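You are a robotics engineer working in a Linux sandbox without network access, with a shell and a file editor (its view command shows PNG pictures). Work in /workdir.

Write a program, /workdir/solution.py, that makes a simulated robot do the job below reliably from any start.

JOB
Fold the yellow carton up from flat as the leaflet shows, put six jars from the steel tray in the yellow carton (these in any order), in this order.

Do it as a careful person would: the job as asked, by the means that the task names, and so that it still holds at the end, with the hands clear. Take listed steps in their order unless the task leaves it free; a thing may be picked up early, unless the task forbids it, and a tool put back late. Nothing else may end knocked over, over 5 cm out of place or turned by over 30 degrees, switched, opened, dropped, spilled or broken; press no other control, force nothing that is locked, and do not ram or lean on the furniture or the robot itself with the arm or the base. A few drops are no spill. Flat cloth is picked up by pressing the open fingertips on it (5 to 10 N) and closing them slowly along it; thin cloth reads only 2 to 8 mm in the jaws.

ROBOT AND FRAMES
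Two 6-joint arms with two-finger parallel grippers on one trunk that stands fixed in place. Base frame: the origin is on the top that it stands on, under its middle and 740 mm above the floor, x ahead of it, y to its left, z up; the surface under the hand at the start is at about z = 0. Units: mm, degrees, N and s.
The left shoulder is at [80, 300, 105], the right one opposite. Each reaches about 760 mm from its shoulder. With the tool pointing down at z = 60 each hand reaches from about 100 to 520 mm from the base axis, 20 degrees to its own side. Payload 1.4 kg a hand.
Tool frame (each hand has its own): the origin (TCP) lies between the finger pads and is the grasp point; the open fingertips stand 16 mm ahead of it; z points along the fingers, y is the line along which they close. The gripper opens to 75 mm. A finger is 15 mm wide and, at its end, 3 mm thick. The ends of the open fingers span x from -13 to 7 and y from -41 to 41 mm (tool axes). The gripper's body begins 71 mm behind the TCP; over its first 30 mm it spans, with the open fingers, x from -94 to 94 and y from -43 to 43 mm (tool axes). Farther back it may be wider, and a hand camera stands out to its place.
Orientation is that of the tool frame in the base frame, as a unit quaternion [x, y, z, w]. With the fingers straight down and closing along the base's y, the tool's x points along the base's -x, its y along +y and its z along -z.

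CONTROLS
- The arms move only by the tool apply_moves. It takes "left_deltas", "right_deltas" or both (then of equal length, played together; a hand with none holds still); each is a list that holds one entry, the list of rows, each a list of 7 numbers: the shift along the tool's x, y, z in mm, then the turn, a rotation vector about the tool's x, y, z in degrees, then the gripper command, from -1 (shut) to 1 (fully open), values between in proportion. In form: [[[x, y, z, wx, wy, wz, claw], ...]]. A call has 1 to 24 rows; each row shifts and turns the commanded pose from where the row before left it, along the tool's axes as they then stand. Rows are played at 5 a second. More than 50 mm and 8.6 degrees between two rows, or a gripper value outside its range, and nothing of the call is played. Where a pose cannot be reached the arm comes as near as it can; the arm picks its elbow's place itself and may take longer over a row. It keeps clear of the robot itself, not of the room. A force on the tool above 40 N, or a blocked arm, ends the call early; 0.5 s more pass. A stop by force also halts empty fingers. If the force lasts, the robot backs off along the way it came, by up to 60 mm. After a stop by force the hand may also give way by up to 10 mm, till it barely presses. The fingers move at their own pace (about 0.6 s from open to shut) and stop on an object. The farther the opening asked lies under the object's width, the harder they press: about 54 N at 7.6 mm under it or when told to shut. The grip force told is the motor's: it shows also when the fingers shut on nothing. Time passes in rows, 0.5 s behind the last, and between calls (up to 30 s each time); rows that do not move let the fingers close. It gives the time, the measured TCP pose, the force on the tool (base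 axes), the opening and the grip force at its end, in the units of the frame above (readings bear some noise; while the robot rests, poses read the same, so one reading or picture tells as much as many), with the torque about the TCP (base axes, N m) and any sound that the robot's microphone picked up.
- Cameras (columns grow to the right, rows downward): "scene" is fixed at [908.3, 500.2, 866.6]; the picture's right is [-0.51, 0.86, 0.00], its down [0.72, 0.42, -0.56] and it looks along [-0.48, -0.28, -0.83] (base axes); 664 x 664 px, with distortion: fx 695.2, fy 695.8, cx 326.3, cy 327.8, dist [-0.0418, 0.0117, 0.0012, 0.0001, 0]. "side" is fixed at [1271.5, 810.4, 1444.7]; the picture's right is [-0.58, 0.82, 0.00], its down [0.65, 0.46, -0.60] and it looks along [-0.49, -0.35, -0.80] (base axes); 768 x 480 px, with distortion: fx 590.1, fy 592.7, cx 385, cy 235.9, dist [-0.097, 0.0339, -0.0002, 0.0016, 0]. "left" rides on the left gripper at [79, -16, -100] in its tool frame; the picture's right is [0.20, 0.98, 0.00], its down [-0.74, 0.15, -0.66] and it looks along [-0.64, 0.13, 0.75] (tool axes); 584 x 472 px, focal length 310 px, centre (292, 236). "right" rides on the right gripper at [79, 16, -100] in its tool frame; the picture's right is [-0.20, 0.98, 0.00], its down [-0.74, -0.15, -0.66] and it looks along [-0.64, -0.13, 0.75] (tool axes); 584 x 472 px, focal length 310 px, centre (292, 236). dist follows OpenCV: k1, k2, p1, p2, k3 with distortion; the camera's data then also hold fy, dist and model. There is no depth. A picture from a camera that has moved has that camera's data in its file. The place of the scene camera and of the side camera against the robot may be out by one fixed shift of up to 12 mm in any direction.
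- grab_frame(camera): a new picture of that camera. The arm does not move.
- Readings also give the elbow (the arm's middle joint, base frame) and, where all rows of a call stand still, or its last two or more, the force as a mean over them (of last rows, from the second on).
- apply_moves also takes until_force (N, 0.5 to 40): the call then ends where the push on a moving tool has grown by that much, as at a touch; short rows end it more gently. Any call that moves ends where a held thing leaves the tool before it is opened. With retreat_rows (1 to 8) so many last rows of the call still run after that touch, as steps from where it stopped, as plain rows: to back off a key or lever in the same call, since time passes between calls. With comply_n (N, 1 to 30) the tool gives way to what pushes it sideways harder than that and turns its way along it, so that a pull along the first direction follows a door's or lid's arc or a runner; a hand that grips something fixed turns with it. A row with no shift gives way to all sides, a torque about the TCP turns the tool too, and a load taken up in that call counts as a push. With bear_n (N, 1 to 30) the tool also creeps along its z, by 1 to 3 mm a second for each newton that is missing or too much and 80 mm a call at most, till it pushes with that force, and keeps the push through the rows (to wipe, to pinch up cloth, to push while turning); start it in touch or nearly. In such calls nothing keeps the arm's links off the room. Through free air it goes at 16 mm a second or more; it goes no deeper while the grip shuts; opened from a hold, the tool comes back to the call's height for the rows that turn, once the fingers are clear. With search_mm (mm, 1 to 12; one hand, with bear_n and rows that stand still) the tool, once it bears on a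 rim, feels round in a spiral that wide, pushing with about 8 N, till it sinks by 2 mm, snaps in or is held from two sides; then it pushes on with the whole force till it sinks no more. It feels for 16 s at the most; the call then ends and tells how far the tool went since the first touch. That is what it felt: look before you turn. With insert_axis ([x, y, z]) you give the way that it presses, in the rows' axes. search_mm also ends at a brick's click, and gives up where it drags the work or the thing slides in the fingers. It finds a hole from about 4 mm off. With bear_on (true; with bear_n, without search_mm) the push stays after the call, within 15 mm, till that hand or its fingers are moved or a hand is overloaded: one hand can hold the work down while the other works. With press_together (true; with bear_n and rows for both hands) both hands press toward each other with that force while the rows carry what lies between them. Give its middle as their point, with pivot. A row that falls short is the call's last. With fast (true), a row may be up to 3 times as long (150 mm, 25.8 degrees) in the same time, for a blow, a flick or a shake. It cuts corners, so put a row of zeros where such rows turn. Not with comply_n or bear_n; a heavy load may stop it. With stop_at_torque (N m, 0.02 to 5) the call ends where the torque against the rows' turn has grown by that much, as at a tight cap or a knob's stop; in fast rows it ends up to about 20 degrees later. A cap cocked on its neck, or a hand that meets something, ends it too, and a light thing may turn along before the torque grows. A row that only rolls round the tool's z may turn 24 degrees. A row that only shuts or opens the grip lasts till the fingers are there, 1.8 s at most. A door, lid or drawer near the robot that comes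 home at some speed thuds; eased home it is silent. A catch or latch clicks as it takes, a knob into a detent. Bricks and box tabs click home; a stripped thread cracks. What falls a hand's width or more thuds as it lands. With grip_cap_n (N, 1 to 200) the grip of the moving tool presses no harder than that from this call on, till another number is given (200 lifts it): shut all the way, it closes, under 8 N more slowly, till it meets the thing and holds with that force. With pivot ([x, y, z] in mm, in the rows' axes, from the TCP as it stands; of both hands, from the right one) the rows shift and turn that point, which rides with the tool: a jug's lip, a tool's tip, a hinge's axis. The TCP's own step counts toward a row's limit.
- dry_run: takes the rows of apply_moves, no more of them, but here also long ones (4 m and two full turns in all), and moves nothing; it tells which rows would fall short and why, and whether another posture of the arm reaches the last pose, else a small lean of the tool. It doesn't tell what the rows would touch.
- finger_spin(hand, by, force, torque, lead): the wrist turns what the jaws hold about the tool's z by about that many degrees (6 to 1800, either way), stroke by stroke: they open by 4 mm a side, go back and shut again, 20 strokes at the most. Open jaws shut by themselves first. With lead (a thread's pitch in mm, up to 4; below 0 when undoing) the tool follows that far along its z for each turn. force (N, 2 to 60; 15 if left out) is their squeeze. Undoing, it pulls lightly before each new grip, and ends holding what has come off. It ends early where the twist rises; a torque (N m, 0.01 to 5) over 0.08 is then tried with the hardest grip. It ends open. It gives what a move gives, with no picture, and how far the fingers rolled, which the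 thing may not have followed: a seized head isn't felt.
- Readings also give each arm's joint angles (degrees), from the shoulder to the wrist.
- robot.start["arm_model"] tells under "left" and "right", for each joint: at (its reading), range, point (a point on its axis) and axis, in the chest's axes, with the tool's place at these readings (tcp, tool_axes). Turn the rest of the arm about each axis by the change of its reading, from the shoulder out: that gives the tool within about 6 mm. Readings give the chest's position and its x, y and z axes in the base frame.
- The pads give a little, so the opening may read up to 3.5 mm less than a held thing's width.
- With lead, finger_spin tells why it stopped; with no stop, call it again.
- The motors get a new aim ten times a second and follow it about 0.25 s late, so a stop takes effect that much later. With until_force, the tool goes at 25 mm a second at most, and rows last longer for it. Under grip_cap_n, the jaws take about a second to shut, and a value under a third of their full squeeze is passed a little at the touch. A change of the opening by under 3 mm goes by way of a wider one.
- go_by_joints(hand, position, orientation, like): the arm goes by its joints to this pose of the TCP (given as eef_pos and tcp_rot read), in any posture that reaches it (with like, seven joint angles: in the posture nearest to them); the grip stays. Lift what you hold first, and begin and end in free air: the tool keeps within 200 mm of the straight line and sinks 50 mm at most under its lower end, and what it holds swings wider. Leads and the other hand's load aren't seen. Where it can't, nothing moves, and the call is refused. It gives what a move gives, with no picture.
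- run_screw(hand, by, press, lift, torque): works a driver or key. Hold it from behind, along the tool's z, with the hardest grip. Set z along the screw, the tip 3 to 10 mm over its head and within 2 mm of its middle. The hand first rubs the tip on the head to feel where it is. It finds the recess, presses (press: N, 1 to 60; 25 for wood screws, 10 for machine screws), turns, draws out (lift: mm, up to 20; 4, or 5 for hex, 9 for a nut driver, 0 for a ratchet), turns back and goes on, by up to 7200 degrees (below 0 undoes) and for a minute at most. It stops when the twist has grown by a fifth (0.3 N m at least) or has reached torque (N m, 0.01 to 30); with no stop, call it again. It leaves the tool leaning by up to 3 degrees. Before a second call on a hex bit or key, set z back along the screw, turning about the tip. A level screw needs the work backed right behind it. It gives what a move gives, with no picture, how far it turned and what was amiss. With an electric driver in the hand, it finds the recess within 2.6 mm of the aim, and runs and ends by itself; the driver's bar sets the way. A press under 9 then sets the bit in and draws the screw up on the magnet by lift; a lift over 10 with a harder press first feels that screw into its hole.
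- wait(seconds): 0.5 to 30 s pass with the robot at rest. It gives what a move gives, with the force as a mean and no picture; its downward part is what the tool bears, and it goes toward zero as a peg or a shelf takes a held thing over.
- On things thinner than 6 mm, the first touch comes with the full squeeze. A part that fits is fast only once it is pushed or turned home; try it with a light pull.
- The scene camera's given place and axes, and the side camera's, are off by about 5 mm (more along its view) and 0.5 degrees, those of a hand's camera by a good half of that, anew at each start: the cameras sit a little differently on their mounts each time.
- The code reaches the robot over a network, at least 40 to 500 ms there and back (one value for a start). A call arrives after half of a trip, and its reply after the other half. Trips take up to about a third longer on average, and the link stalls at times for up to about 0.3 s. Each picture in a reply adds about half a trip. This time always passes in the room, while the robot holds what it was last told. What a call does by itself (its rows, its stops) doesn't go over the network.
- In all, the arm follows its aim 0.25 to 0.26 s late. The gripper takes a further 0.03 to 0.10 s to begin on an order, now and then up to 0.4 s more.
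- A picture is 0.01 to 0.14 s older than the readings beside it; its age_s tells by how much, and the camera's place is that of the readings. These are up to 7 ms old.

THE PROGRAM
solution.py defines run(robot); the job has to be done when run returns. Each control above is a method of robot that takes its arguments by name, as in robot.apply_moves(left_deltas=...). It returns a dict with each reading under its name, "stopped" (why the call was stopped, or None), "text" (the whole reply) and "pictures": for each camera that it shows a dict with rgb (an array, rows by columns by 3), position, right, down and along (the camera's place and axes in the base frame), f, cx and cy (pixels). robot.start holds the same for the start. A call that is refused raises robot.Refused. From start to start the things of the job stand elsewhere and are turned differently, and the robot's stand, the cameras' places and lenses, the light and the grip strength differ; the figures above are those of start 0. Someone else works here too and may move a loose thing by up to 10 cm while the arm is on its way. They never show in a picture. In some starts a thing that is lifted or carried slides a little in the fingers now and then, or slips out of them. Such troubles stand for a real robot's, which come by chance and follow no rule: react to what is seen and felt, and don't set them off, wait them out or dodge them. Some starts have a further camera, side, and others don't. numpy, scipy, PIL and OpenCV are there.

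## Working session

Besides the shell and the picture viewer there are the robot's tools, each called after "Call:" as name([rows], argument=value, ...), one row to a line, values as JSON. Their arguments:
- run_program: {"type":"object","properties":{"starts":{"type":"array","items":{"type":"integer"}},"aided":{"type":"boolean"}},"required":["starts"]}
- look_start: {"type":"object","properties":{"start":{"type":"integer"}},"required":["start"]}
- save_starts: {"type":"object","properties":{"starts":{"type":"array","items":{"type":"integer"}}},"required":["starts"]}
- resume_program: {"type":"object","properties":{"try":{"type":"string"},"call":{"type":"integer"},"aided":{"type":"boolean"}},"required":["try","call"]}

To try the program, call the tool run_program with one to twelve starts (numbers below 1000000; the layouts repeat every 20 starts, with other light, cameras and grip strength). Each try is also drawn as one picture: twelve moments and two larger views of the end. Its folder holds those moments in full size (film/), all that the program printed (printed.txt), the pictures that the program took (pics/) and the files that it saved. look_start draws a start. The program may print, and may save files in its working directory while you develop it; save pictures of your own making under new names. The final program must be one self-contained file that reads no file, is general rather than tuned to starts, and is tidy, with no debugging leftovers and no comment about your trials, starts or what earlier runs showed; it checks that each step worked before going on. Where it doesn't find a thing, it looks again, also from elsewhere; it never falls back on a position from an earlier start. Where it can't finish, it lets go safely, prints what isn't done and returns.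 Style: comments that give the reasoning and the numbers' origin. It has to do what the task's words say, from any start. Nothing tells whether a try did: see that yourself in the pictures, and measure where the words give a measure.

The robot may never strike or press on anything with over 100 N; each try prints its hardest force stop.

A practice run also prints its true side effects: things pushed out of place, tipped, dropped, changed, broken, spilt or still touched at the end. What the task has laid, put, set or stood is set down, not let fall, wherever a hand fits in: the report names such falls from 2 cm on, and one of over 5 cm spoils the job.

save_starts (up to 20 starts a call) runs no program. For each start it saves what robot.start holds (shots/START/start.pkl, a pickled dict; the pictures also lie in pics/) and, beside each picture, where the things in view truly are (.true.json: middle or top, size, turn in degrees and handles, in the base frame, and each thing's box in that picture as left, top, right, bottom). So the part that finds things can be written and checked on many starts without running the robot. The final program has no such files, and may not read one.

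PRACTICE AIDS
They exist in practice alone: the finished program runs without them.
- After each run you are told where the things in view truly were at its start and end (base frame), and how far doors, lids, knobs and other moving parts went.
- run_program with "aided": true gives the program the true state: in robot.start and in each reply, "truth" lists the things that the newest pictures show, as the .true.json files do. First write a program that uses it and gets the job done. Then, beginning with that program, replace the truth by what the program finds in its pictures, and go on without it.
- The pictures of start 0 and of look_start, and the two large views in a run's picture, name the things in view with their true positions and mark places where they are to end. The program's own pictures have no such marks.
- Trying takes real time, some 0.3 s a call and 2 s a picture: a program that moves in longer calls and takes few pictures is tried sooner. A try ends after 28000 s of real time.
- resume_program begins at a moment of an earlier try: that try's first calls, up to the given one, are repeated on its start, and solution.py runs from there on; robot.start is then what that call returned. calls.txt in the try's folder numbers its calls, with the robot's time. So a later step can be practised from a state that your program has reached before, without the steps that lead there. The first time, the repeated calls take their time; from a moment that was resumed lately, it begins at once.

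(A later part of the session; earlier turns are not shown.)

```bash
cd /workdir && cat src/b_arm.py src/d_plan.py src/f_eyes.py
```

```text
# ---------------------------------------------------------------- the arm

class Way:
    """A waypoint: TCP place and axes, opening, and the force to press with at the fingertips."""

    def __init__(self, p, R, gap=None, force=None):
        self.p, self.R, self.gap, self.force = np.array(p, float), R, gap, force

    def but(self, shift=(0, 0, 0), back=0, gap=None, force=None):
        return Way(self.p + shift - back * self.R[:, 2], self.R, self.gap if gap is None else gap, force)


def at_tip(tip, R, gap, side=0, force=None):
    """The waypoint that puts one fingertip (side: its sign on the tool's y; 0: their middle) there."""
    return Way(tip - R @ [0, side * gap / 2, TIP], R, gap, force)


class Arm:
    """The left arm, moved in true coordinates: its readings corrected by the joints' zero errors."""

    def __init__(self, robot):
        self.robot = robot
        self.zero, self.shift, self.clicks = np.zeros(6), np.zeros(3), 0
        self.read(robot.start)
        self.aim_q, self.aim_gap = self.q, 75

    def read(self, reply):
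        self.reply = reply
        self.q = inverse(np.array(reply["left_eef_pos"], float), Rotation.from_quat(reply["left_tcp_rot"]).as_matrix())
        self.gap = reply["left_finger_gap"]
        self.force = np.array(reply["left_contact_force"], float)
        self.clicks += reply.get("text", "").count("click")

    def pose(self, q):
        p, R = forward(q + self.zero)
        return Way(p + self.shift, R)

    @property
    def now(self):
        return self.pose(self.q)

    @property
    def aim(self):
        return self.pose(self.aim_q)

    def joints(self, p, R):
        return inverse(p - self.shift, R) - self.zero

    def room(self, ways):
        return margin(self.joints(np.array([w.p for w in ways]), np.array([w.R for w in ways]))).min()

    def eased(self, way):
        """The wrist cannot point down high up or far out: lean the fingers outward till it can.
        Failing that, the nearest pose that the joints allow."""
        out = unit((way.p - BASE) * [1, 1, 0])
        leans = rot(np.cross(out, Z), np.arange(0, 70, 2)) @ way.R
        for pull in (0, 25, 50, 100):
            q = self.joints(way.p - pull * out, leans)
            k = np.minimum(margin(q), 1.5).argmax()
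            if margin(q[k]) > -30:
                break
        else:
            raise Trouble("a pose is out of the arm's reach")
        return self.pose(np.clip(q[k], Q_MIN + 1, Q_MAX - 1)).but(gap=way.gap)

    def play(self, ways, insist=False, **options):
        """Goes through the waypoints, joint by joint between them. False if the robot stopped early.
        With insist it goes on where it only stopped because card slid in the jaws."""
        rows, q0, gap = [], self.aim_q, self.aim_gap
        for index, way in enumerate(ways):
            q = self.joints(way.p, way.R)
            if margin(q) < -3:
                raise Trouble("a pose is out of the arm's reach")
            if way.force is not None:
                q = q + give(q + self.zero, way.force, way.p + TIP * way.R[:, 2] - self.shift)
            q = np.clip(q, Q_MIN + 0.4, Q_MAX - 0.4)
            gap = gap if way.gap is None else float(np.clip(way.gap, 0, 75))
            for n in itertools.count(1):
                qs = np.linspace(q0, q, n + 1)
                poses = [forward(x) for x in qs]
                steps = [np.r_[Ra.T @ (pb - pa), rotvec(Ra.T @ Rb)] for (pa, Ra), (pb, Rb) in zip(poses, poses[1:])]
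                if all(norm(s[:3]) < 45 and norm(s[3:]) < 8.55 for s in steps):  # a row's limits
                    break
            rows += [([*map(float, s), gap / 37.5 - 1], x, gap, index) for s, x in zip(steps, qs[1:])]
            q0 = q
        for i in range(0, len(rows), 24):
            part = rows[i:i + 24]
            _, self.aim_q, self.aim_gap, _ = part[-1]
            self.read(self.robot.apply_moves(left_deltas=[[row[0] for row in part]], **options))
            text = self.reply["text"]
            if self.reply["stopped"] or "out of reach" in text:
                row = re.search(r"in row (\d+)", text)
                _, _, self.aim_gap, index = part[min(int(row[1]), len(part)) - 1 if row else -1]
                self.aim_q = self.q  # the robot has dropped the rest of the command
                return insist and "left the tool" in text and self.play(ways[index:], True, **options)
        return True

    def line(self, a, b, step=25, turn=8):
        """Waypoints along the straight line from a to b."""
        w = rotvec(a.R.T @ b.R)
        n = int(max(1, np.ceil(norm(b.p - a.p) / step), np.ceil(norm(w) / turn)))
        return [Way(a.p + (b.p - a.p) * k / n, a.R @ from_rotvec(w * k / n), b.gap, b.force) for k in range(1, n + 1)]

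    def glide(self, a, b, step=25):
        """As line, for free air, where a waypoint may be eased."""
        return [way if self.room([way]) > 0 else self.eased(way) for way in self.line(a, b, step)]

    def route(self, goal, clear):
        """Waypoints to the goal, joint by joint, with the whole hand at least `clear` high on the way."""
        start = self.aim
        qs = np.linspace(self.aim_q, self.joints(goal.p, goal.R), 40)
        if np.isnan(qs).any():
            raise Trouble("a pose is out of the arm's reach")
        ways, last, gap = [], start, None
        for q in qs[1:-1]:
            way = self.pose(q)
            free = min(norm((way.p - start.p)[:2]), norm((way.p - goal.p)[:2]))
            free += 0.5 * min(norm(rotvec(start.R.T @ way.R)), norm(rotvec(goal.R.T @ way.R)))
            low = min(lowest(start), lowest(goal))
            way.p[2] += max(0, min(clear, low + 2 * free) - lowest(way))
            if lowest(way) > clear - 15 or len(ways) > 20:
                gap = goal.gap  # not before the fingers are out from among things
            ways.append(self.eased(way.but(gap=gap)))
        kept = []
        for way, ahead in zip(ways, ways[1:] + [goal]):
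            if norm(ahead.p - last.p) > 44 or norm(rotvec(last.R.T @ ahead.R)) > 8.4:
                kept.append(way)
                last = way
        return kept + [goal]

    def withdraw(self):
        """Opens the fingers and draws them back and up, out of whatever they were at."""
        here = self.now.but(gap=min(75, self.gap + 30))
        back = self.eased(here.but(back=50 * (lowest(here) < 110)))
        up = self.eased(back.but(max(0, 110 - lowest(back)) * Z))
        self.play([here, here] + self.glide(here, back) + self.glide(back, up), insist=True, grip_cap_n=200)

    def wait(self, seconds):
        self.read(self.robot.wait(seconds=seconds))


# The corners of the open fingertips and of the gripper's body, in tool axes, as the task gives them.
HAND = np.array([[x, y, TIP] for x in (-13, 7) for y in (-41, 41)] +
                [[x, y, -71] for x in (-94, 94) for y in (-43, 43)], float)


def lowest(way):
    return way.p[2] + (HAND @ way.R[2]).min()


# ---------------------------------------------------------------- room on the table

class Block:
    """An upright thing to keep clear of: a rectangle at a place (x, y, yaw), grown all round by a rounding.
    With lean it slopes back, toward its own -y."""

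    def __init__(self, place, half=(0, 0), rounding=0, height=999, lean=0):
        self.place, self.half, self.rounding, self.height, self.lean = place, half, rounding, height, lean

    def distance(self, points):
        x, y, z = points[..., 0] - self.place[0], points[..., 1] - self.place[1], points[..., 2]
        c, s = cos(self.place[2]), sin(self.place[2])
        u, v = abs(c * x + s * y) - self.half[0], abs(c * y - s * x + self.lean * z) - self.half[1]
        flat = np.hypot(np.maximum(u, 0), np.maximum(v, 0)) + np.minimum(np.maximum(u, v), 0) - self.rounding
        return np.where(z > self.height, np.hypot(np.maximum(flat, 0), z - self.height), flat)


POLE = Block((0, 0, 0), rounding=65)  # the trunk's foot
TURRET = Block(BASE, rounding=52, height=150)  # the arm's own foot and shoulder; only flat card passes under them
# The robot keeps its hand off the beam that carries the arms. How far, by dry runs: fingers, camera, gripper's body.
BEAM = Block((BASE[0], 0, 0), (0, 400), height=105)
KEEP_OFF = (((0, 0, 0), 80), ((79, -16, -100), 85), ((-44, 0, -90), 112))
# Balls that fill the hand (tool x, y, z and radius): rails, motor, wrist, the camera and its bracket.
BALLS = np.array([(-75, -20, -62, 25), (-75, 20, -62, 25), (-25, -18, -78, 27), (-25, 18, -78, 27), (-44, 0, -115, 42),
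                  (-44, 0, -166, 48), (80, -16, -107, 19), (40, -10, -112, 16)], float)
FLANKS = np.array([(-4, 0, 0, 8), (-15, 0, -15, 16), (-36, 0, -40, 20)], float)  # the shut fingers, which widen to one side
PLACES = np.stack(np.meshgrid(np.arange(190, 481, 10.), np.arange(130, 331, 10.), np.arange(0, 360, 7.5),
                              indexing="ij"), -1)


class Table:
    """The y of the table's left edge, and the things that stand on it."""

    def __init__(self, edge, blocks):
        self.edge, self.blocks = edge, blocks

    def plus(self, blocks):
        return Table(self.edge, self.blocks + blocks)

    def clearance(self, points):
        return np.min([block.distance(points) for block in self.blocks], 0)

    def hand_room(self, p, R, balls=BALLS, top=0):
        """How near (mm) the hand comes to anything, or to the table's top, for one pose or arrays of poses."""
        points = p[..., None, :] + balls[:, :3] @ np.swapaxes(R, -1, -2)
        return (np.minimum(self.clearance(points), points[..., 2] - top) - balls[:, 3]).min(-1)

    def room(self, rim, places):
        """How near (mm) the card's rim comes to anything, for the carton at each of these places."""
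        room = np.empty(len(places))
        for i in range(0, len(places), 3000):
            points = placed(rim, places[i:i + 3000])
            turret = TURRET.distance(points)
            turret = np.where(rim[:, 2] > 6, turret, np.maximum(turret, 8))  # flat card may pass, but rather not
            room[i:i + 3000] = np.minimum(self.clearance(points), turret).min(1)
        return np.minimum(room, self.edge - 40 - places[:, 1])  # its weight must stay well over the table


def placed(points, places):
    """Points of a thing's own frame in the base frame, for each of several places."""
    return np.asarray(points, float) @ rot(Z, -places[:, 2]) + (places * [1, 1, 0])[:, None]


def apart(a, b, lever):
    """How far two places differ (mm), a turn counted at that lever."""
    return norm((a - b)[..., :2]) + np.radians(abs(wrap(a[..., 2] - b[..., 2]))) * lever


def ease(arm, p, R):
    """The joints for these poses, and their margin; less where the hand crowds the robot's own body."""
    q = arm.joints(p, R)
    crowded = np.minimum(norm(p[..., :2] - BASE[:2]) - 140, norm((p - R @ WRIST_TO_TCP - BASE)[..., :2]) - 90)
    for part, clear in KEEP_OFF:
        crowded = np.minimum(crowded, BEAM.distance(p + R @ part) - clear)
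    return q, np.minimum(margin(q), crowded / 5)


def reach(arm, table, ways, places):
    """The least margin (degrees, or 3 mm of room for each) over waypoints of the carton's frame, for several places."""
    room, alive, roll = np.full(len(places), 99.), np.arange(len(places)), np.nan
    turns = rot(Z, places[:, 2])
    for way in ways:
        p, R = turns[alive] @ way.p + places[alive] * [1, 1, 0], turns[alive] @ way.R
        q, spare = ease(arm, p, R)
        spare[abs(q[:, 5] - roll) > 120] = -99  # the roll cannot wrap round
        ok = spare > 0
        if way.p[2] > 25:  # lower than that, the hand works beyond the table's edge
            spare[ok] = np.minimum(spare[ok], table.hand_room(p[ok], R[ok], BALLS[[0, 1, 5, 6]]) / 3 + 1)
        room[alive] = np.minimum(room[alive], spare)
        alive, roll = alive[ok], q[ok, 5]
    return room


def best_style(arm, table, job, styles, places):
    """job(*style) gives waypoints; the style that suits each place best, and the margin it leaves.
    A style's last entry is its pitch, of which less is better."""
    rooms = np.array([reach(arm, table, job(*style), places) for style in styles])
    best = (np.minimum(rooms, 8) - 0.06 * np.abs(np.array(styles)[:, -1:])).argmax(0)
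    return best, rooms[best, np.arange(len(places))]


def plan_carry(arm, table, carton, grips, goal_cost):
    """The cheapest way to slide the carton to a good place, as legs of (grip, places); none if there is no way.
    goal_cost(places) is infinite where the next step cannot be done."""
    places = PLACES.reshape(-1, 3)
    room = table.room(carton.rim(), places)
    near = apart(places, carton.place, 85)
    keep = np.flatnonzero((room > -12) | ((near < near.min() + 50) & (room > -30)))
    places, room, near, n = places[keep], room[keep], near[keep], len(keep)
    index = np.full(PLACES.shape[:3], -1, np.int32)
    index.flat[keep] = np.arange(n)
    toll = 1 + np.maximum(0, 30 - room) ** 2 / 100 + 50 * (room < 0)  # it brushes past a thing only as a last resort
    padded = np.pad(np.pad(index, ((1, 1), (1, 1), (0, 0)), constant_values=-1), ((0, 0), (0, 0), (1, 1)), "wrap")
    cells = np.array(np.unravel_index(keep, index.shape)) + 1
    source, links = n * (len(grips) + 1), []
    for k, grip in enumerate(grips, 1):  # layer 0: let go; layer k: held by grip k
        spare = reach(arm, table, [grip, grip.but(back=25)], np.vstack([places, carton.place]))
        ok = spare[:-1] > 3
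        here = np.flatnonzero(ok).astype(np.int32)
        for step in itertools.product((-1, 0, 1), repeat=3):
            there = padded[tuple(cells[:, here] + np.array(step)[:, None])]
            good = (there >= 0) & ok[there] & any(step)
            length = norm(np.array(step) * [10, 10, 15])
            links.append((k * n + here[good], k * n + there[good], length * toll[there[good]]))
        links += [(here, k * n + here, np.full(len(here), 400.)), (k * n + here, here, np.ones(len(here)))]
        first = here[(near[here] < near.min() + 15) & (spare[-1] > 0.5)]
        links.append((np.full_like(first, source), k * n + first, 3 * near[first] + 1))
    a, b, cost = map(np.concatenate, zip(*links))
    graph = sparse.csr_matrix((cost, (a, b)), shape=(source + 1, source + 1))
    total, before = csgraph.dijkstra(graph, indices=source, return_predecessors=True)
    goals = np.flatnonzero(np.isfinite(total[:n]) & (room > 0))
    total = total[goals] + goal_cost(places[goals]) + 30 * toll[goals]
    if not np.isfinite(total).any():
        return []
    node, path = goals[total.argmin()], []
    while node != source:
        path.insert(0, node)
        node = before[node]
    return [(grips[k - 1], places[[node % n for node in nodes]])
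            for k, nodes in itertools.groupby(path, lambda node: node // n) if k]


SHOVE_STEP = 8


def shoved(place, spot, heading, gyration):
    """The places that a flat thing goes through while a finger that sticks to it pushes straight on.
    gyration: the mean distance of its friction from its middle."""
    track = [np.array(place, float)]
    for _ in range(26):
        lever = rot(Z, track[-1][2]) @ spot
        turn = (lever[0] * heading[1] - lever[1] * heading[0]) * SHOVE_STEP / (gyration ** 2 + lever @ lever)
        track.append(track[-1] + [*(heading[:2] * SHOVE_STEP + turn * lever[1::-1] * [1, -1]), np.degrees(turn)])
    return np.array(track)


def plan_shove(place, spots, gyration, blocked, price):
    """The best straight push on one of the spots (point and way to press, in the thing's frame):
    the places that it takes the thing through, the fingertip's points, and the way to press.
    blocked(places, fingertips, way to press) and price(places) rate each step of a push."""
    options = []
    for spot, inward in spots:
        start, inward = placed([spot], place[None])[0, 0], rot(Z, place[2]) @ inward
        for slant in (-30, -15, 0, 15, 30):
            heading = rot(Z, slant) @ inward
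            track = shoved(place, np.array(spot, float), heading, gyration)
            tips = start + np.arange(len(track))[:, None] * SHOVE_STEP * heading
            steps = np.arange(2, np.append(blocked(track, tips, inward), True).argmax())
            if len(steps):
                costs = price(track[steps]) + 0.5 * steps * SHOVE_STEP + 2 * abs(slant)
                k = steps[costs.argmin()]
                options.append((costs.min(), track[:k + 1], tips[:k + 1], inward))
    if not options:
        raise Trouble("there is no room to push")
    return min(options, key=lambda option: option[0])[1:]


# ---------------------------------------------------------------- what is known of the scene

# Postures (joint angles) from which the hand camera sees the blank, the table's edge and the leaflet.
# They differ widely in every joint, so that each joint's zero error shows.
SURVEY = np.array([[-18, 17, 100, 82, 41, 48], [-27, 5, 96, 79, 48, 103], [-25, -5, 80, 80, 50, 90],
                   [-12, -36, 124, 82, 53, 79], [10, -40, 110, 84, 90, 0], [40, 1, 106, 82, 105, -9]], float)
ASIDE = np.array([[-60, -36, 124, 82, 90, 0], [10, -40, 110, 84, 90, 0]], float)  # out of the scene camera's way
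END = ("outer", "top", "inner")
# What an end may look like: flat, lifted, sprung back from a roll, half rolled, tucked in.
END_STATES = [(0, 0, 0), (25, 0, 0), (50, 0, 0), (70, 0, 0), (0, 35, 0), (25, 25, 0), (45, 12, 12), (46, 30, 8),
              (40, 15, 40), (48, 50, 10), (50, 52, 30), (52, 42, 62), (75, 70, 50), (90, 80, 100)]


def fold_options(creases):
    """The other ways in which these creases may have been left."""
    if creases[0][0] == "outer":
        return [dict(zip(creases, state)) for state in END_STATES]
    return [{creases[0]: deg} for deg in range(-50 if creases[0][0] == "ear" else 0, 111, 10)]


def end_creases(side):
    return [(name, side) for name in END]


class Eyes:
    """Keeps track of the carton, the jars, the tray, the leaflet and the table's edge."""

    def __init__(self, arm):
        self.arm = arm
        self.errors = {"left": np.zeros(6), "scene": np.zeros(6)}
        self.jars, self.leaflet, self.edge = np.zeros((0, 2)), None, np.inf

    def snap(self, camera="scene"):
        picture = self.arm.robot.grab_frame(camera=camera)["pictures"][camera]
        return View(picture, self.arm.q).mount(self.arm, self.errors[camera]).drop_floor(self.edge)

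    def masked(self, view):
        return view.hide(self.arm, self.jars, self.leaflet)

    def go(self, joints):
        way = self.arm.pose(joints).but(gap=75)
        self.arm.play(self.arm.route(way, 130) + [way])

    def find_blank(self, view):
        self.jars = find_lids(view, JAR_TOP)
        blank = coarse_place(self.masked(view), Carton(320, 200, 0), 160, 84)
        return fit_carton([view], coarse_place(view, blank, 40, 6))[0]

    def touch(self, blank):
        """The joints' readings with the shut fingertips resting on the blank."""
        arm = self.arm
        down = at_tip(blank.world([0, 0, CARD]), tool(-Z, Y), 0)
        down = arm.eased(down)
        up = arm.eased(down.but(35 * Z))
        arm.play(arm.route(up, 40) + arm.line(up, down.but(force=-8 * Z), 12) + [down.but(force=-8 * Z)])
        for deeper in (8, 16):
            if arm.now.p[2] < arm.aim.p[2] + 7:  # nothing holds the hand back yet
                arm.play([down.but(-deeper * Z, force=-8 * Z)] * 2)
        joints = arm.q
        arm.play([up])
        return joints

    def survey(self):
        """Finds everything, and the errors of the arm and the cameras."""
        arm = self.arm
        for needed in (0.72, 0.72, 0.6, 0.5):  # less of the outline is confirmed if somebody moves the blank meanwhile
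            views = [self.snap()]
            touches = [self.touch(self.find_blank(views[0]))]
            for k, joints in enumerate(SURVEY):
                self.go(joints)
                views.append(self.masked(self.snap("left")))
                if k in (3, 5):
                    views.append(self.snap())
                    blank = self.find_blank(views[-1])
            self.carton, self.errors["left"], self.errors["scene"], share = calibrate(arm, views, touches, blank)
            if share > needed:
                break
            arm.zero, arm.shift, self.errors = np.zeros(6), np.zeros(3), dict.fromkeys(self.errors, np.zeros(6))
        else:
            raise Trouble("the flat carton was not found")
        self.edge, self.leaflet = find_table_edge(views), find_leaflet(views)
        self.look(self.carton)
        if not len(self.jars):
            raise Trouble("the jars were not found")
        self.tray = find_tray(self.view, np.median(self.jars, 0), np.arange(0, 180, 3), 100, self.jars)

    def table(self, tray=True, but=None):
        """The things to keep clear of, without the jar that stands at `but`."""
        blocks = [POLE, Block(self.leaflet, (220, 96), lean=0.5, height=270)] + [Block(self.tray, TRAY, 0, RIM)] * tray
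        return Table(self.edge, blocks + [Block([*jar, 0], rounding=JAR_RADIUS, height=JAR_TOP) for jar in self.jars
                                          if but is None or norm(jar - but) > 20])

    def match(self, guess, creases=(), more=()):
        """The carton in a new picture (and any more), and the share of its outline that the picture confirms."""
        view = self.view = self.snap()
        self.jars = find_lids(view, JAR_TOP)
        carton, views = coarse_place(self.masked(view), guess, 130, 36), [view, *more]
        if creases:
            carton = likeliest(views, carton, fold_options(creases), 45 * (len(creases) > 1))
        loose = {crease: 4 for crease, deg in carton.folds.items() if abs(deg) > 5}
        return fit_carton(views, carton, {**loose, **dict.fromkeys(creases, 10)})

    def peer(self, carton, side):
        """A picture of an end from over the carton's floor; the scene camera may see that end edge-on."""
        arm = self.arm
        way = arm.eased(carton.ways([Way([side * 80, 0, 165], tool(0.2 * side * X - Z, side * Y), 75)])[0])
        arm.play(arm.route(way, 135) + [way])
        view = self.masked(self.snap("left"))
        self.go(ASIDE[0])
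        return view

    def look(self, guess, creases=(), more=()):
        """Finds the carton again after a step that should have left it as guessed, but may have left these
        creases otherwise. Where the picture does not bear that out, the arm steps aside for another."""
        seen = [self.match(guess, creases, more)]
        for joints in ASIDE:
            if seen[-1][1] < 0.75:
                self.go(joints)
                seen.append(self.match(guess, creases, more))
        self.carton, share = max(seen, key=lambda result: result[1])
        if share < 0.5:
            raise Trouble("the carton is not to be made out")

    def confirm(self):
        """Checks, with the hand about to take hold, that the carton still lies where it was seen."""
        carton, share = self.match(self.carton)
        if share > 0.6 and apart(carton.place, self.carton.place, 130) > 9:
            self.carton = carton
            raise Trouble("the carton has been moved")
```

```bash
cd /workdir && cat F; ./F 42 205 240 150
```

```text
#!/bin/bash
# L without the folds
/workdir/L "$1" "$2" "$3" 600 | sed -E 's/\| (\[[-0-9,]*\]( z[0-9]*)?( T[0-9]*)?)( [weoti][+-]*[0-9]*)*/\1/; s/stops so far: [0-9]*, the hardest at [0-9]* N//; s/the force on the tool passed its limit.*/F40/' | cut -c1-${4:-170}
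206 474s move_jar [522,47,121] e[1,0,3] f[3,-1,3] g75.1 [336,220,-97]
207 476s move_jar [537,39,88] e[1,0,3] f[2,-1,2] g49.9 [336,220,-97]
208 480s move_jar [284,150,154] e[3,1,-3] f[3,-1,1] g49.9 [336,220,-97]
209 482s move_jar [272,154,83] e[1,0,3] f[-2,0,5] g49.9 [336,220,-97]
210 484s move_jar [253,168,154] e[2,0,-3] f[-1,0,-3] g65.9 [336,220,-97]
 211 see [333,221,-458] sh1.00 j6 moved[0,0,0] 0.4s err[2,0,-1] e++:-5 jars [622,32][-2,-1] [629,120][-1,0] [635,207][-1,-1] [282,230][2,1] [293,307][
 tray [586,123,85] packed 3
>> move_jar [635,207] @211 cpu72
 plan tilt 35 slot [385,292,87] top 160 0.1s
212 488s move_jar [598,211,166] e[2,-2,0] f[11,-2,4] g74.7 [336,220,-97]
214 489s move_jar [617,208,121] e[2,-2,4] f[-3,2,0] g74.7 [336,220,-97]
215 492s move_jar [635,208,85] e[1,-2,1] f[3,0,2] g50.3 [336,220,-97]
216 496s move_jar [386,291,152] e[1,-2,-4] f[2,0,-2] g50.3 [336,220,-97]
217 497s move_jar [376,294,80] e[3,-1,3] f[1,0,2] g50.3 [336,220,-97]
218 500s move_jar [349,294,147] e[2,0,-5] f[-1,-1,-5] g65.7 [336,220,-97]
 219 see [332,221,-458] sh0.99 j5 moved[0,0,0] 0.4s err[1,0,-1] jars [622,32][-2,-1] [629,120][-1,0] [373,296][-1,1] [271,153][2,2] [291,308][1,1]
220 503s go [115,390,140] e[5,1,-1] f[2,0,-2] g75.1 [336,220,-97]
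 221 see [332,221,-458] sh1.00 j6 moved[0,0,0] 0.4s err[1,0,-1] jars [622,32][-2,-1] [629,120][-1,0] [377,295][3,0] [282,229][2,1] [293,307][3,0] [270
 tray [586,123,85] packed 4
>> move_jar [629,120] @221 cpu73
 plan tilt 40 slot [364,138,87] top 160 0.2s
222 508s move_jar [586,132,163] e[0,-1,2] f[-14,4,-6] g75.1 [336,220,-97]
224 510s move_jar [608,125,117] e[1,-2,3] f[-10,4,-2] g75.1 [336,220,-97]
225 512s move_jar [629,121,85] e[1,-1,0] f[-3,1,-1] g49.7 [336,220,-97]
226 516s move_jar [366,136,153] e[2,-1,-5] f[5,-2,1] g49.7 [336,220,-97]
227 518s move_jar [356,142,81] e[3,0,2] f[-4,2,-2] g49.7 [336,220,-97]
228 520s move_jar [325,138,144] e[1,0,-5] f[2,0,-2] g65.9 [336,220,-97]
 229 see [332,221,-458] sh1.00 j6 moved[0,0,0] 0.4s err[1,0,-1] e++:-5 jars [622,32][-2,-1] [377,295][3,0] [353,145][-1,1] [283,230][3,1] [293,307][3,
 tray [586,123,85] packed 5
>> move_jar [622,32] @229 cpu74
 TROUBLE plan_jar a jar is out of reach
230 522s withdraw [327,138,145] e[2,0,1] f[0,-1,0] g74.7 [336,220,-97]
 231 see [332,221,-458] sh1.00 j5 moved[0,0,0] 0.4s err[1,0,-1] e++:-5 jars [622,32][-2,-1] [377,295][3,0] [353,144][-1,0] [283,230][3,1] [293,307][3,
>> move_jar [622,32] @231 cpu75
 plan tilt 45 slot [274,150,87] top 208 0.2s
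232 525s move_jar [578,54,158] e[0,0,1] f[-13,6,-6] g74.7 [336,220,-97]
234 527s move_jar [600,45,114] e[0,2,1] f[-12,5,-4] g74.7 [336,220,-97]
235 530s move_jar [625,30,89] e[3,0,2] f[-3,2,0] g49.9 [336,220,-97]
236 533s move_jar [276,153,201] e[1,3,-6] f[3,0,3] g49.9 [336,220,-97]
237 535s move_jar [314,113,170] e[50,-40,92] f[-2,-1,15] g49.7 [336,220,-97]
238 538s move_jar [281,148,215] e[2,0,-4] f[-1,-4,-4] g65.6 [336,220,-97]
 239 see [332,221,-458] sh0.97 j5 moved[0,0,0] 0.4s err[1,0,-1] e++:-5 jars [377,295][3,0] [282,230][2,1] [293,307][3,0] [445,73][74,45] [356,143][2,0
240 544s go [115,390,142] e[4,2,1] f[2,0,2] g74.7 [336,220,-97]
```

```bash
cd /workdir && ./F 37 196 216 200; ls runs | tail -3; ls runs/*032* | head -20
```

```text
196 455s move_jar [546,126,166] e[-1,1,-3] f[-9,4,-4] g75.1 [353,214,-105]
198 457s move_jar [566,121,119] e[3,1,1] f[0,0,2] g75.1 [353,214,-105]
199 459s move_jar [578,112,87] e[2,0,0] f[0,1,1] g49.5 [353,214,-105]
200 462s move_jar [297,146,154] e[0,-2,-5] f[2,-1,2] g49.5 [353,214,-105]
201 464s move_jar [288,155,78] e[0,0,-3] f[-3,2,0] g49.5 [353,214,-105]
202 466s move_jar [269,169,146] e[2,0,-6] f[0,-1,-4] g66.3 [353,214,-105]
 203 see [357,213,-465] sh0.92 j3 moved[0,0,0] 0.4s err[0,-1,0] jars [666,107][-1,1] [672,195][-1,0] [679,282][-2,1]
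204 470s go [116,396,136] e[3,-1,-2] f[1,0,0] g75.0 [353,214,-105]
 205 see [357,213,-465] sh1.00 j6 moved[0,0,0] 0.4s err[0,0,0] e--:-8 jars [286,154][-3,0] [303,225][-2,-2] [320,297][-2,-3] [666,107][-1,1] [672,195][-1,0] [679,282][-2,1]
 tray [629,198,86] packed 3
>> move_jar [679,282] @205 cpu72
 plan tilt 45 slot [417,278,87] top 160 0.2s
206 475s move_jar [629,281,155] e[0,-2,-2] f[-10,0,-4] g75.0 [353,214,-105]
 208 see [357,213,-465] sh0.99 j5 moved[0,0,0] 0.4s err[0,0,0] e--:-8 jars [285,155][-3,2] [302,225][-2,-2] [665,107][-2,0] [320,297][-2,-3] [671,196][-3,1]
209 480s go [112,396,140] e[-1,-1,2] f[2,0,1] g75.0 [353,214,-105]
 210 see [357,213,-465] sh1.00 j6 moved[0,0,0] 0.5s err[0,0,0] e--:-8 jars [286,154][-3,0] [302,225][-2,-2] [320,297][-2,-3] [666,107][-1,1] [672,195][-1,0] [679,282][-2,1]
 tray [637,201,86] packed 3
 TROUBLE move_jar a jar has been moved
211 483s withdraw [112,395,140] e[-1,-1,0] f[0,0,0] g75.0 [353,214,-105]
 212 see [357,213,-465] sh1.00 j6 moved[0,0,0] 0.4s err[0,0,0] e--:-8 jars [286,154][-3,0] [302,225][-2,-2] [320,297][-2,-3] [666,107][-1,1] [672,195][-1,0] [679,282][-2,1]
>> move_jar [679,282] @212 cpu75
 plan tilt 45 slot [417,278,87] top 160 0.2s
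213 488s move_jar [632,280,157] e[3,-4,0] f[-12,1,-4] g75.0 [353,214,-105]
 215 see [357,213,-465] sh0.99 j5 moved[0,0,0] 0.4s err[0,0,0] e--:-8 jars [285,155][-3,2] [302,225][-2,-2] [665,108][-2,1] [320,297][-2,-3] [671,196][-3,1]
216 493s go [114,395,137] e[1,-2,-1] f[1,0,1] g75.0 [353,214,-105]
032_start38
032_start42
032_start47
runs/032_start20:
calls.txt
film
film.png
log.txt
pics
printed.txt
shots.pkl
solution.py
state.pkl

runs/032_start21:
calls.txt
film
film.png
log.txt
pics
printed.txt
shots.pkl
solution.py
```

```bash
cd /workdir && cat src/e_see.py
```

```text
# ---------------------------------------------------------------- pictures

# What the open fingers and the gripper hide in the hand camera's picture (pixels).
FINGERS = np.array([(207, 160), (10, 320), (45, 472), (490, 472), (545, 405), (480, 305), (390, 192), (366, 188),
                    (334, 290), (334, 358), (282, 358), (278, 382), (186, 378), (224, 195)])
JAR_RADIUS, JAR_TOP = 26.5, 104  # with its lid, standing on the tray


class View:
    """A picture, freed of the lens's distortion, and its camera. arm_q: the arm's joints as read then."""

    def __init__(self, picture, arm_q):
        self.q, self.on_hand = arm_q, "dist" not in picture
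        self.given = np.array(picture["position"], float), np.column_stack([picture[k] for k in ("right", "down", "along")])
        self.place, self.axes = self.given
        self.focal = np.array([picture["f"], picture.get("fy", picture["f"])])
        self.centre = np.array([picture["cx"], picture["cy"]])
        rgb = np.ascontiguousarray(picture["rgb"])
        if not self.on_hand:
            matrix = np.vstack([np.column_stack([np.diag(self.focal), self.centre]), Z])
            rgb = cv2.undistort(rgb, matrix, np.array(picture["dist"], float))
        self.rgb = cv2.GaussianBlur(rgb.astype(np.float32), (0, 0), 0.6)
        r, g, b = np.moveaxis(self.rgb, 2, 0)
        bright = self.rgb.max(2) + 15
        # Ratios of colours hardly change in shadow. The card reads about 0.7, the table and floor 0.1 at most.
        self.yellow = np.clip(((np.minimum(r, 1.2 * g) - b) / bright - 0.38) / 0.2, -1, 1)
        self.red = (r - np.maximum(g, b)) / bright
        self.hue = (g - b) / (abs(r - np.minimum(g, b)) + 10)  # near 0.1 on the lids, 0.4 on orange
        self.lid = np.clip(np.minimum((self.red - 0.22) / 0.12, (0.29 - self.hue) / 0.1), -1, 1)
        self.light = np.log(r + g + b + 30)
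        self.hidden = np.zeros(r.shape, np.uint8)
        if self.on_hand:
            cv2.fillPoly(self.hidden, [FINGERS], 1)

    def mount(self, arm, error):
        """Puts the camera where it truly is. error: shift (mm) and turn (degrees) in its own axes."""
        place, axes = self.given
        self.place, self.axes = place + axes @ error[:3], axes @ from_rotvec(error[3:])
        if self.on_hand:
            (p, R), true = forward(self.q), arm.pose(self.q)
            self.place, self.axes = true.p + true.R @ R.T @ (self.place - p), true.R @ R.T @ self.axes
        return self

    def pixels(self, points):
        local = (points - self.place) @ self.axes
        return local[..., :2] / np.maximum(local[..., 2:], 1) * self.focal + self.centre

    def rays(self, pixels):
        flat = (pixels - self.centre) / self.focal
        return flat @ self.axes[:, :2].T + self.axes[:, 2]

    def ground(self, pixels, z=0):
        rays = self.rays(pixels)
        return self.place + rays * (z - self.place[2]) / rays[..., 2:]

    def sample(self, image, pixels):
        """The image's values at rows of pixels; NaN where they are hidden or out of the picture."""
        pixels = np.clip(pixels, -9, 9999).astype(np.float32)
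        values = cv2.remap(image, pixels, None, cv2.INTER_LINEAR, borderMode=cv2.BORDER_REPLICATE)
        values[cv2.remap(self.hidden, pixels, None, cv2.INTER_NEAREST, borderValue=1) > 0] = np.nan
        return values

    def from_above(self, image, xs, ys, z=0):
        """The image laid out on the plane at height z: a row for each x, a column for each y."""
        points = np.stack(np.broadcast_arrays(xs[:, None], ys, z), -1)
        ahead = (points - self.place) @ self.axes[:, 2] > 20
        return np.where(ahead, self.sample(image, self.pixels(points)), np.nan)

    def drop_floor(self, edge):
        """The floor beyond the table's edge is red too. Against it, a lid is half as bright again and 0.1 warmer in hue."""
        beyond = self.ground(np.moveaxis(np.indices(self.lid.shape)[::-1], 0, -1))[..., 1] - edge
        floor = (beyond > 0) & (beyond < 150) & (self.lid > 0)
        if floor.sum() > 4000:
            brighter = self.rgb[..., 0] / np.median(self.rgb[floor, 0]) - 1.2
            warmer = self.hue - np.median(self.hue[floor]) - 0.05
            self.lid = np.where(beyond > -15, np.minimum(self.lid, np.maximum(-1, 5 * brighter + 16 * warmer)), self.lid)
        return self

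    def hide_rod(self, a, b, radius):
        ends = np.round(self.pixels(np.array([a, b]))).astype(int).tolist()
        depth = min((a - self.place) @ self.axes[:, 2], (b - self.place) @ self.axes[:, 2])
        if depth > 60:
            cv2.line(self.hidden, *ends, 1, int(2 * radius * self.focal[0] / depth) + 1)

    def hide(self, arm, jars=(), leaflet=None):
        """Marks what the arm and the jars may cover, and the leaflet, whose drawings are yellow too."""
        p, R, points, _ = chain(self.q + arm.zero)
        p, points = p + arm.shift, points + arm.shift
        self.hide_rod(BASE + 30 * Z, points[1], 52)
        if not self.on_hand:
            body = p + R @ [-44, 0, -85]
            for a, b, radius in zip(points[1:5], [*points[2:5], body], (48, 48, 58, 52)):
                self.hide_rod(a, b, radius)
            self.hide_rod(body, p + R @ [79, -16, -100], 22)
            for side in SIDES:
                self.hide_rod(p + R @ [-40, 45 * side, -70], p + R @ [-5, 38 * side, 8], 18)
            self.hide_rod(p + R @ [-40, -45, -70], p + R @ [-40, 45, -70], 36)
        for jar in jars:
            self.hide_rod(np.r_[jar, 20], np.r_[jar, JAR_TOP - 10], JAR_RADIUS + 7)
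        if leaflet is not None and not self.on_hand:
            face = placed([[-215, 90, 10], [215, 90, 10], [215, -60, 270], [-215, -60, 270]], leaflet[None])[0]
            cv2.fillPoly(self.hidden, [np.round(self.pixels(face)).astype(np.int32)], 1)
        return self


def settle(residuals, x, prior, sigma, scale):
    """Least squares that gives little weight to residuals far over scale, with a prior on each number."""
    r, step = residuals(x), np.zeros(len(x))
    J = np.column_stack([(residuals(x + 0.01 * way) - r) / 0.01 for way in np.eye(len(x))])
    for _ in range(6):
        weight = 0.15 / (scale ** 2 + (r + J @ step) ** 2)  # neighbouring points on an edge share their error
        step = -np.linalg.solve(J.T * weight @ J + np.diag(sigma ** -2.), J.T * weight @ r + (x - prior) / sigma ** 2)
    return x + step


def crossing(values, steps):
    """For each row, the step at which it best parts into positive before and negative after; else NaN."""
    k = np.minimum(np.cumsum(np.nan_to_num(values), 1).argmax(1), len(steps) - 2)
    before, after = values[np.arange(len(k)), k], values[np.arange(len(k)), k + 1]
    return np.where((before > 0) & (after < 0), steps[k] + (steps[1] - steps[0]) * before / (before - after + 1e-9), np.nan)


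# ---------------------------------------------------------------- finding the carton

def faces(carton):
    """The panels' corners (padded to five) and normals in the base frame."""
    corners, normals = zip(*carton.panels().values())
    corners = np.array([np.vstack([c, c[:5 - len(c)]]) for c in corners])
    return carton.world(corners), np.array(normals) @ rot(Z, carton.place[2]).T


def first_hit(view, pixels, corners, normals):
    """The depth at which each pixel's ray first meets the card; infinite where it passes by."""
    rays = view.rays(pixels)
    depth = np.einsum("pi,pi->p", corners[:, 0] - view.place, normals) / (rays @ normals.T + 1e-9)
    sides = np.cross(corners - view.place, np.roll(corners, -1, 1) - view.place)
    turns = np.einsum("ni,pki->npk", rays, sides)
    inside = (turns >= -1e-6).all(2) | (turns <= 1e-6).all(2)
    return np.where(inside & (depth > 0), depth, np.inf).min(1)


class Edges:
    """Points on the carton's visible edges, each matched to the place in a picture where that edge lies.
    Against the background that is where the yellow ends; card against card shows as a change of shade."""

    def __init__(self, view, carton, radius, shades=False):
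        corners, normals = faces(carton)
        lengths = norm(np.roll(corners, -1, 1) - corners)
        spots = np.array([(p, k, (i + 0.5) / n) for (p, k), length in np.ndenumerate(lengths)
                          for n in [int(length / 11 + 0.3)] for i in range(n)])
        self.view, self.panel, self.corner, self.share = view, spots[:, 0].astype(int), spots[:, 1].astype(int), spots[:, 2:]
        self.face = np.zeros((len(spots), 1))
        points = self.points(corners, normals)
        at = view.pixels(points)
        along = view.pixels(corners[self.panel, (self.corner + 1) % 5]) - at
        across = unit(along[:, ::-1] * [1, -1] + 1e-9)
        inward = view.pixels(corners.mean(1)[self.panel]) - at
        across *= -np.sign((across * inward).sum(1) + 1e-9)[:, None]
        depth = (points - view.place) @ view.axes[:, 2]
        seen = (depth > 40) & (first_hit(view, at, corners, normals) > depth - 5)
        free = [np.isinf(first_hit(view, at + far * across, corners, normals)) for far in (1.5, 3.5, radius)]
        outline = seen & np.all(free, 0)
        # Of the card's two faces, the one that stands farther out in the picture makes the outline.
        lean = ((view.pixels(points + normals[self.panel]) - at) * across).sum(1)
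        self.face = (np.sign(lean) * outline * CARD / 2)[:, None]
        at = view.pixels(self.points(corners, normals))
        steps = np.linspace(-radius, radius, int(min(4 * radius, 60)) + 1)
        lines = at[:, None] + steps[:, None] * across[:, None]
        yellow = view.sample(view.yellow, lines)
        offset = crossing(yellow, steps)
        outline &= np.isfinite(yellow[:, len(steps) // 2])
        self.good = outline & np.isfinite(offset)
        self.found, self.sought = self.good.sum(), outline.sum()
        self.weight = np.ones(len(at))
        if shades:
            slope = abs(np.gradient(view.sample(view.light, lines), steps, axis=1))
            k = np.nan_to_num(slope * np.exp(-(steps / radius) ** 2)).argmax(1)
            shaded = seen & ~np.any(free, 0) & (slope[np.arange(len(k)), k] > 0.08) & (yellow.min(1) > -0.5)
            offset[shaded], self.weight[shaded] = steps[k][shaded], 0.5
            self.good |= shaded
        self.across, self.target = across, at + np.nan_to_num(offset)[:, None] * across

    def points(self, corners, normals):
        a, b = corners[self.panel, self.corner], corners[self.panel, (self.corner + 1) % 5]
        return a + (b - a) * self.share + self.face * normals[self.panel]

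    def residuals(self, corners, normals):
        off = self.view.pixels(self.points(corners, normals)) - self.target
        return ((off * self.across).sum(1) * self.weight)[self.good]


SHRINK = 3  # the coarse search works on a picture this many times smaller


def silhouette(view, carton, shrink=1):
    image = np.zeros(np.array(view.hidden.shape) // shrink, np.uint8)
    for outline in (view.pixels(faces(carton)[0]) + 0.5) / shrink - 0.5:
        cv2.fillConvexPoly(image, np.round(outline * 16).astype(np.int32), 1, shift=4)
    return image


def coarse_place(view, carton, shift, turn):
    """The place within shift (mm) and turn (degrees) of the carton's at which it covers the most yellow."""
    evidence = view.yellow * (view.hidden == 0)
    evidence = cv2.resize(evidence, tuple(np.array(evidence.shape[::-1]) // SHRINK), interpolation=cv2.INTER_AREA)
    middle = view.pixels(carton.world([0, 0, 0]))
    pad = int(shift * view.focal[0] / norm(carton.world([0, 0, 0]) - view.place) / SHRINK) + 1
    evidence = np.pad(evidence, pad)
    best = []
    for yaw in carton.place[2] + np.arange(-turn, turn + 1, 6):
        image = silhouette(view, carton.moved([*carton.place[:2], yaw]), SHRINK)
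        x, y, w, h = cv2.boundingRect(image)
        scores = cv2.matchTemplate(evidence[y:y + h + 2 * pad, x:x + w + 2 * pad],
                                   image[y:y + h, x:x + w].astype(np.float32), cv2.TM_CCORR)
        # Where the arm hides much, many places score alike; then the nearest is meant.
        scores -= 0.3 * np.hypot(*(np.indices(scores.shape) - pad)) + 0.1 * abs(yaw - carton.place[2])
        _, score, _, at = cv2.minMaxLoc(scores)
        best.append((score, *view.ground(middle + (np.array(at) - pad) * SHRINK)[:2], yaw))
    return carton.moved(max(best)[1:])


def fit_carton(views, carton, loose=None, radii=(10, 5, 3)):
    """Refines the place, and the folds in loose (crease: how far off it may be), on the edges in these pictures.
    Also gives the share of the outline that the first of them confirms."""
    loose = loose or {}
    prior = x = np.r_[carton.place, [carton.folds[crease] for crease in loose]]
    sigma = np.array([30, 30, 10, *loose.values()], float)

    def model(x):
        return carton.moved(x[:3], zip(loose, x[3:]))

    def residuals(x):
        panels = faces(model(x))
        return np.concatenate([e.residuals(*panels) / (1 + e.view.on_hand) for e in edges])

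    for radius in radii:  # the hand's camera shows things about twice as large
        edges = [Edges(view, model(x), radius * (1 + view.on_hand), shades=bool(loose) and radius < 6) for view in views]
        x = settle(residuals, x, prior, sigma, radius / 5)
    edges = Edges(views[0], model(x), 2.5)
    return model(x), edges.found / max(edges.sought, 40)


def covered(view, carton):
    """How much more yellow than other things the carton's outline takes in (square mm)."""
    area = (view.focal[0] / norm(carton.world([0, 0, 0]) - view.place)) ** 2  # pixels to a square mm
    return view.yellow[(silhouette(view, carton) > 0) & (view.hidden == 0)].sum() / area


def likeliest(views, carton, options, shift):
    """Of the carton as expected and these other folds, the one that covers the most yellow; the expected folds
    win a near tie. A great flap that stands otherwise misleads about the place, so that is sought again within shift."""
    carton = fit_carton(views, carton, radii=(6, 3))[0]
    scored = []
    for folds in [{}] + options:
        other = carton.moved(folds=folds)
        if shift:
            other = fit_carton(views, coarse_place(views[0], other, shift, 6), radii=(6, 3))[0]
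        change = max([abs(deg - carton.folds[crease]) for crease, deg in folds.items()], default=0)
        scored.append((sum(covered(view, other) for view in views) - 4 * change, other))
    return max(scored, key=lambda entry: entry[0])[1]


def calibrate(arm, views, touches, blank):
    """The flat blank, seen from several postures and touched, is the calibration target: it gives the
    joints' zero errors, both cameras' errors, and the blank's own place. Priors are the task's figures."""
    prior = x = np.r_[np.zeros(21), blank.place]
    sigma = np.array([0.5, 2, 2, 4, 4, 4, 2, 2, 6, 3, 3, 3, 0.4, 0.4, 0.4, 12, 12, 12, 0.7, 0.7, 0.7, 50, 50, 20])

    def apply(x):
        arm.zero, arm.shift = x[:6], x[6:9]
        for view in views:
            view.mount(arm, x[9:15] if view.on_hand else x[15:21])
        return blank.moved(x[21:])

    def residuals(x):
        model = faces(apply(x))
        # The touch counts as much as a whole edge. The lowest corner of the shut tips is what touched.
        heights = [way.p[2] + (SHUT_TIPS @ way.R[2]).min() - CARD for way in map(arm.pose, touches)]
        return np.concatenate([e.residuals(*model) for e in edges] + [np.repeat(heights, 20) * 0.5])

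    for radius in (60, 40, 20, 10, 5, 3, 3):
        carton = apply(x)
        edges = [Edges(view, carton, radius if view.on_hand else max(3, radius / 5)) for view in views]
        x = settle(residuals, x, prior, sigma, radius / 6)
    carton = apply(x)
    edges = [Edges(view, carton, 8 if view.on_hand else 3) for view in views]
    return carton, x[9:15], x[15:21], min(e.found / max(e.sought, 1) for e in edges)


SHUT_TIPS = np.array([[x, y, TIP] for x in (-9, 3) for y in (-3, 3)], float)


# ---------------------------------------------------------------- finding the table's edge, the leaflet and the jars

def straight_edge(rises, xs, ys, slopes, length):
    """The stretch of that length along which the pictures change most: its two ends.
    rises: for each picture, from above, the change toward greater y."""
    rises = np.array(rises)
    rise = (np.nansum(rises, 0) / np.maximum(np.isfinite(rises).sum(0), 1)).astype(np.float32)
    step, best = ys[1] - ys[0], []
    count = int(length / (xs[1] - xs[0]))
    for slope in slopes:
        columns = np.arange(len(ys)) + slope * (xs[:, None] - xs.mean()) / step
        sheared = ndimage.map_coordinates(rise, np.broadcast_arrays(np.arange(len(xs))[:, None], columns), order=1)
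        summed = np.cumsum(sheared, 0)
        scores = (summed[count:] - summed[:-count]) / count
        i, k = np.unravel_index(scores.argmax(), scores.shape)
        best.append((scores[i, k], [[x, ys[k] + slope * (x - xs.mean())] for x in xs[[i, i + count]]]))
    return np.array(max(best)[1])


def find_table_edge(views):
    """The y at which the grey top ends and the red floor shows. Only from above the top is that the edge itself."""
    xs, ys = np.arange(100, 700, 6.), np.arange(280, 520, 1.)
    rises = [np.clip(view.from_above(view.red, xs, ys + 2.5) - view.from_above(view.red, xs, ys - 2.5), -0.3, 0.3)
             for view in views if view.on_hand]
    return straight_edge(rises, xs, ys, np.arange(-0.06, 0.061, 0.005), 580)[:, 1].mean()


def find_leaflet(views):
    """The place of the leaflet (420 x 193 mm), from its foot, where the table's grey gives way to paler card."""
    xs, ys = np.arange(0, 800, 6.), np.arange(-130, 110, 2.)
    rises = []
    for view in views:
        light = np.where((view.yellow > 0) | (view.lid > 0), np.nan, view.light)
        rises.append(np.clip(view.from_above(light, xs, ys - 4) - view.from_above(light, xs, ys + 4), -0.15, 0.15))
    a, b = straight_edge(rises, xs, ys, np.arange(-0.4, 0.41, 0.01), 420)
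    yaw = angle(*(b - a)[::-1])
    return np.r_[(a + b) / 2 - 96 * (rot(Z, yaw) @ Y)[:2], yaw]


LID_HEIGHT = 14


def fit_lid(view, middle, top):
    """Refines a lid's middle on its outline: far off that is the top's rim, near by the lower rim.
    Also gives the share of the outline that the picture confirms."""
    out = rot(Z, np.arange(0, 360, 10)) @ X
    for radius in (9, 5, 3):
        far = out[:, :2] @ (middle - view.place[:2]) > -JAR_RADIUS
        heights = np.where(far, top, top - LID_HEIGHT)[:, None] * Z
        steps = np.linspace(-radius, radius, 25)
        lines = np.r_[middle, 0] + heights[:, None] + (JAR_RADIUS + steps[:, None]) * out[:, None]
        offset = crossing(view.sample(view.lid, view.pixels(lines)), steps)
        good = np.isfinite(offset)
        middle = middle + settle(lambda x: out[good, :2] @ x - offset[good], np.zeros(2), 0, np.full(2, 20.), radius / 4)
    return middle, np.mean(abs(np.nan_to_num(offset, nan=9)) < 2.2)


def find_lids(view, top, low=(120, -150), high=(920, 380)):
    """The middles of the red lids whose tops are at that height, between the corners low and high."""
    xs, ys = (np.arange(a - 40, b + 40, 3.) for a, b in zip(low, high))
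    red = np.nan_to_num(view.from_above(view.lid, xs, ys, top - LID_HEIGHT / 2)).astype(np.float32)
    far = np.hypot(*np.mgrid[-14:15, -14:15]) * 3
    disc, ring = (cv2.filter2D(red, -1, mask / mask.sum()) for mask in (far < 22, (far > 33) & (far < 42)))
    score = np.where(disc > 0.3, disc - 0.6 * ring, 0)
    lids = []
    while score.max() > 0.7:
        i, k = np.unravel_index(score.argmax(), score.shape)
        middle, share = fit_lid(view, np.array([xs[i], ys[k]]), top)
        if share > 0.4 and all(norm(middle - other) > 40 for other in lids):
            lids.append(middle)
        score[np.hypot(xs[:, None] - xs[i], ys - ys[k]) < 30] = 0
    return np.reshape(lids, (-1, 2))


TRAY, RIM = np.array([140., 95]), 14  # half its length and width; its rim's height
TRAY_CORNERS = np.array([[1, 1, 0], [-1, 1, 0], [-1, -1, 0], [1, -1, 0]]) * np.r_[TRAY, 0]
TRAY_JARS = np.array([[u, v, 0] for u in (-87, 0, 87) for v in (-43.5, 43.5)])  # how the jars are set out on it


def find_tray(view, middle, yaws, shift, jars):
    """The place, within shift (mm) of middle, at which the tray's rim lies on the most edges."""
    cell = 2.5
    xs, ys = (np.arange(-shift - 175, shift + 176, cell) + at for at in middle)
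    slopes = np.nan_to_num(np.gradient(view.from_above(view.light, xs, ys, 3))).astype(np.float32)
    best = []
    for yaw in yaws:
        corners = (TRAY_CORNERS @ rot(Z, -yaw))[:, :2]
        score = 0
        for k in (0, 1):  # each pair of sides counts only the edges that run along it
            across = unit(corners[k + 1] - corners[k + 2])
            edges = np.minimum(abs(np.tensordot(across, slopes, 1)) / 0.12, 1).astype(np.float32)
            mask = np.zeros((141, 141), np.float32)
            for a, b in (corners[k:k + 2], -corners[k:k + 2]):
                cv2.line(mask, *np.round(np.array([a, b])[:, ::-1] / cell + 70).astype(int).tolist(), 1, 2)
            score = score + cv2.matchTemplate(edges, mask, cv2.TM_CCORR) / mask.sum()
        _, top, _, (k, i) = cv2.minMaxLoc(score)
        best.append((top, xs[i + 70], ys[k + 70], yaw))
    place = np.array(max(best)[1:])
    # The bright rim is hard to pin down; jars that stand where they were set out tell the place better.
    offsets = (jars[:, None] - placed(TRAY_JARS, place[None])[..., :2]).reshape(-1, 2)
    if (norm(offsets) < 25).sum() > 3:
        place[:2] += np.median(offsets[norm(offsets) < 25], 0)
    return place
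```

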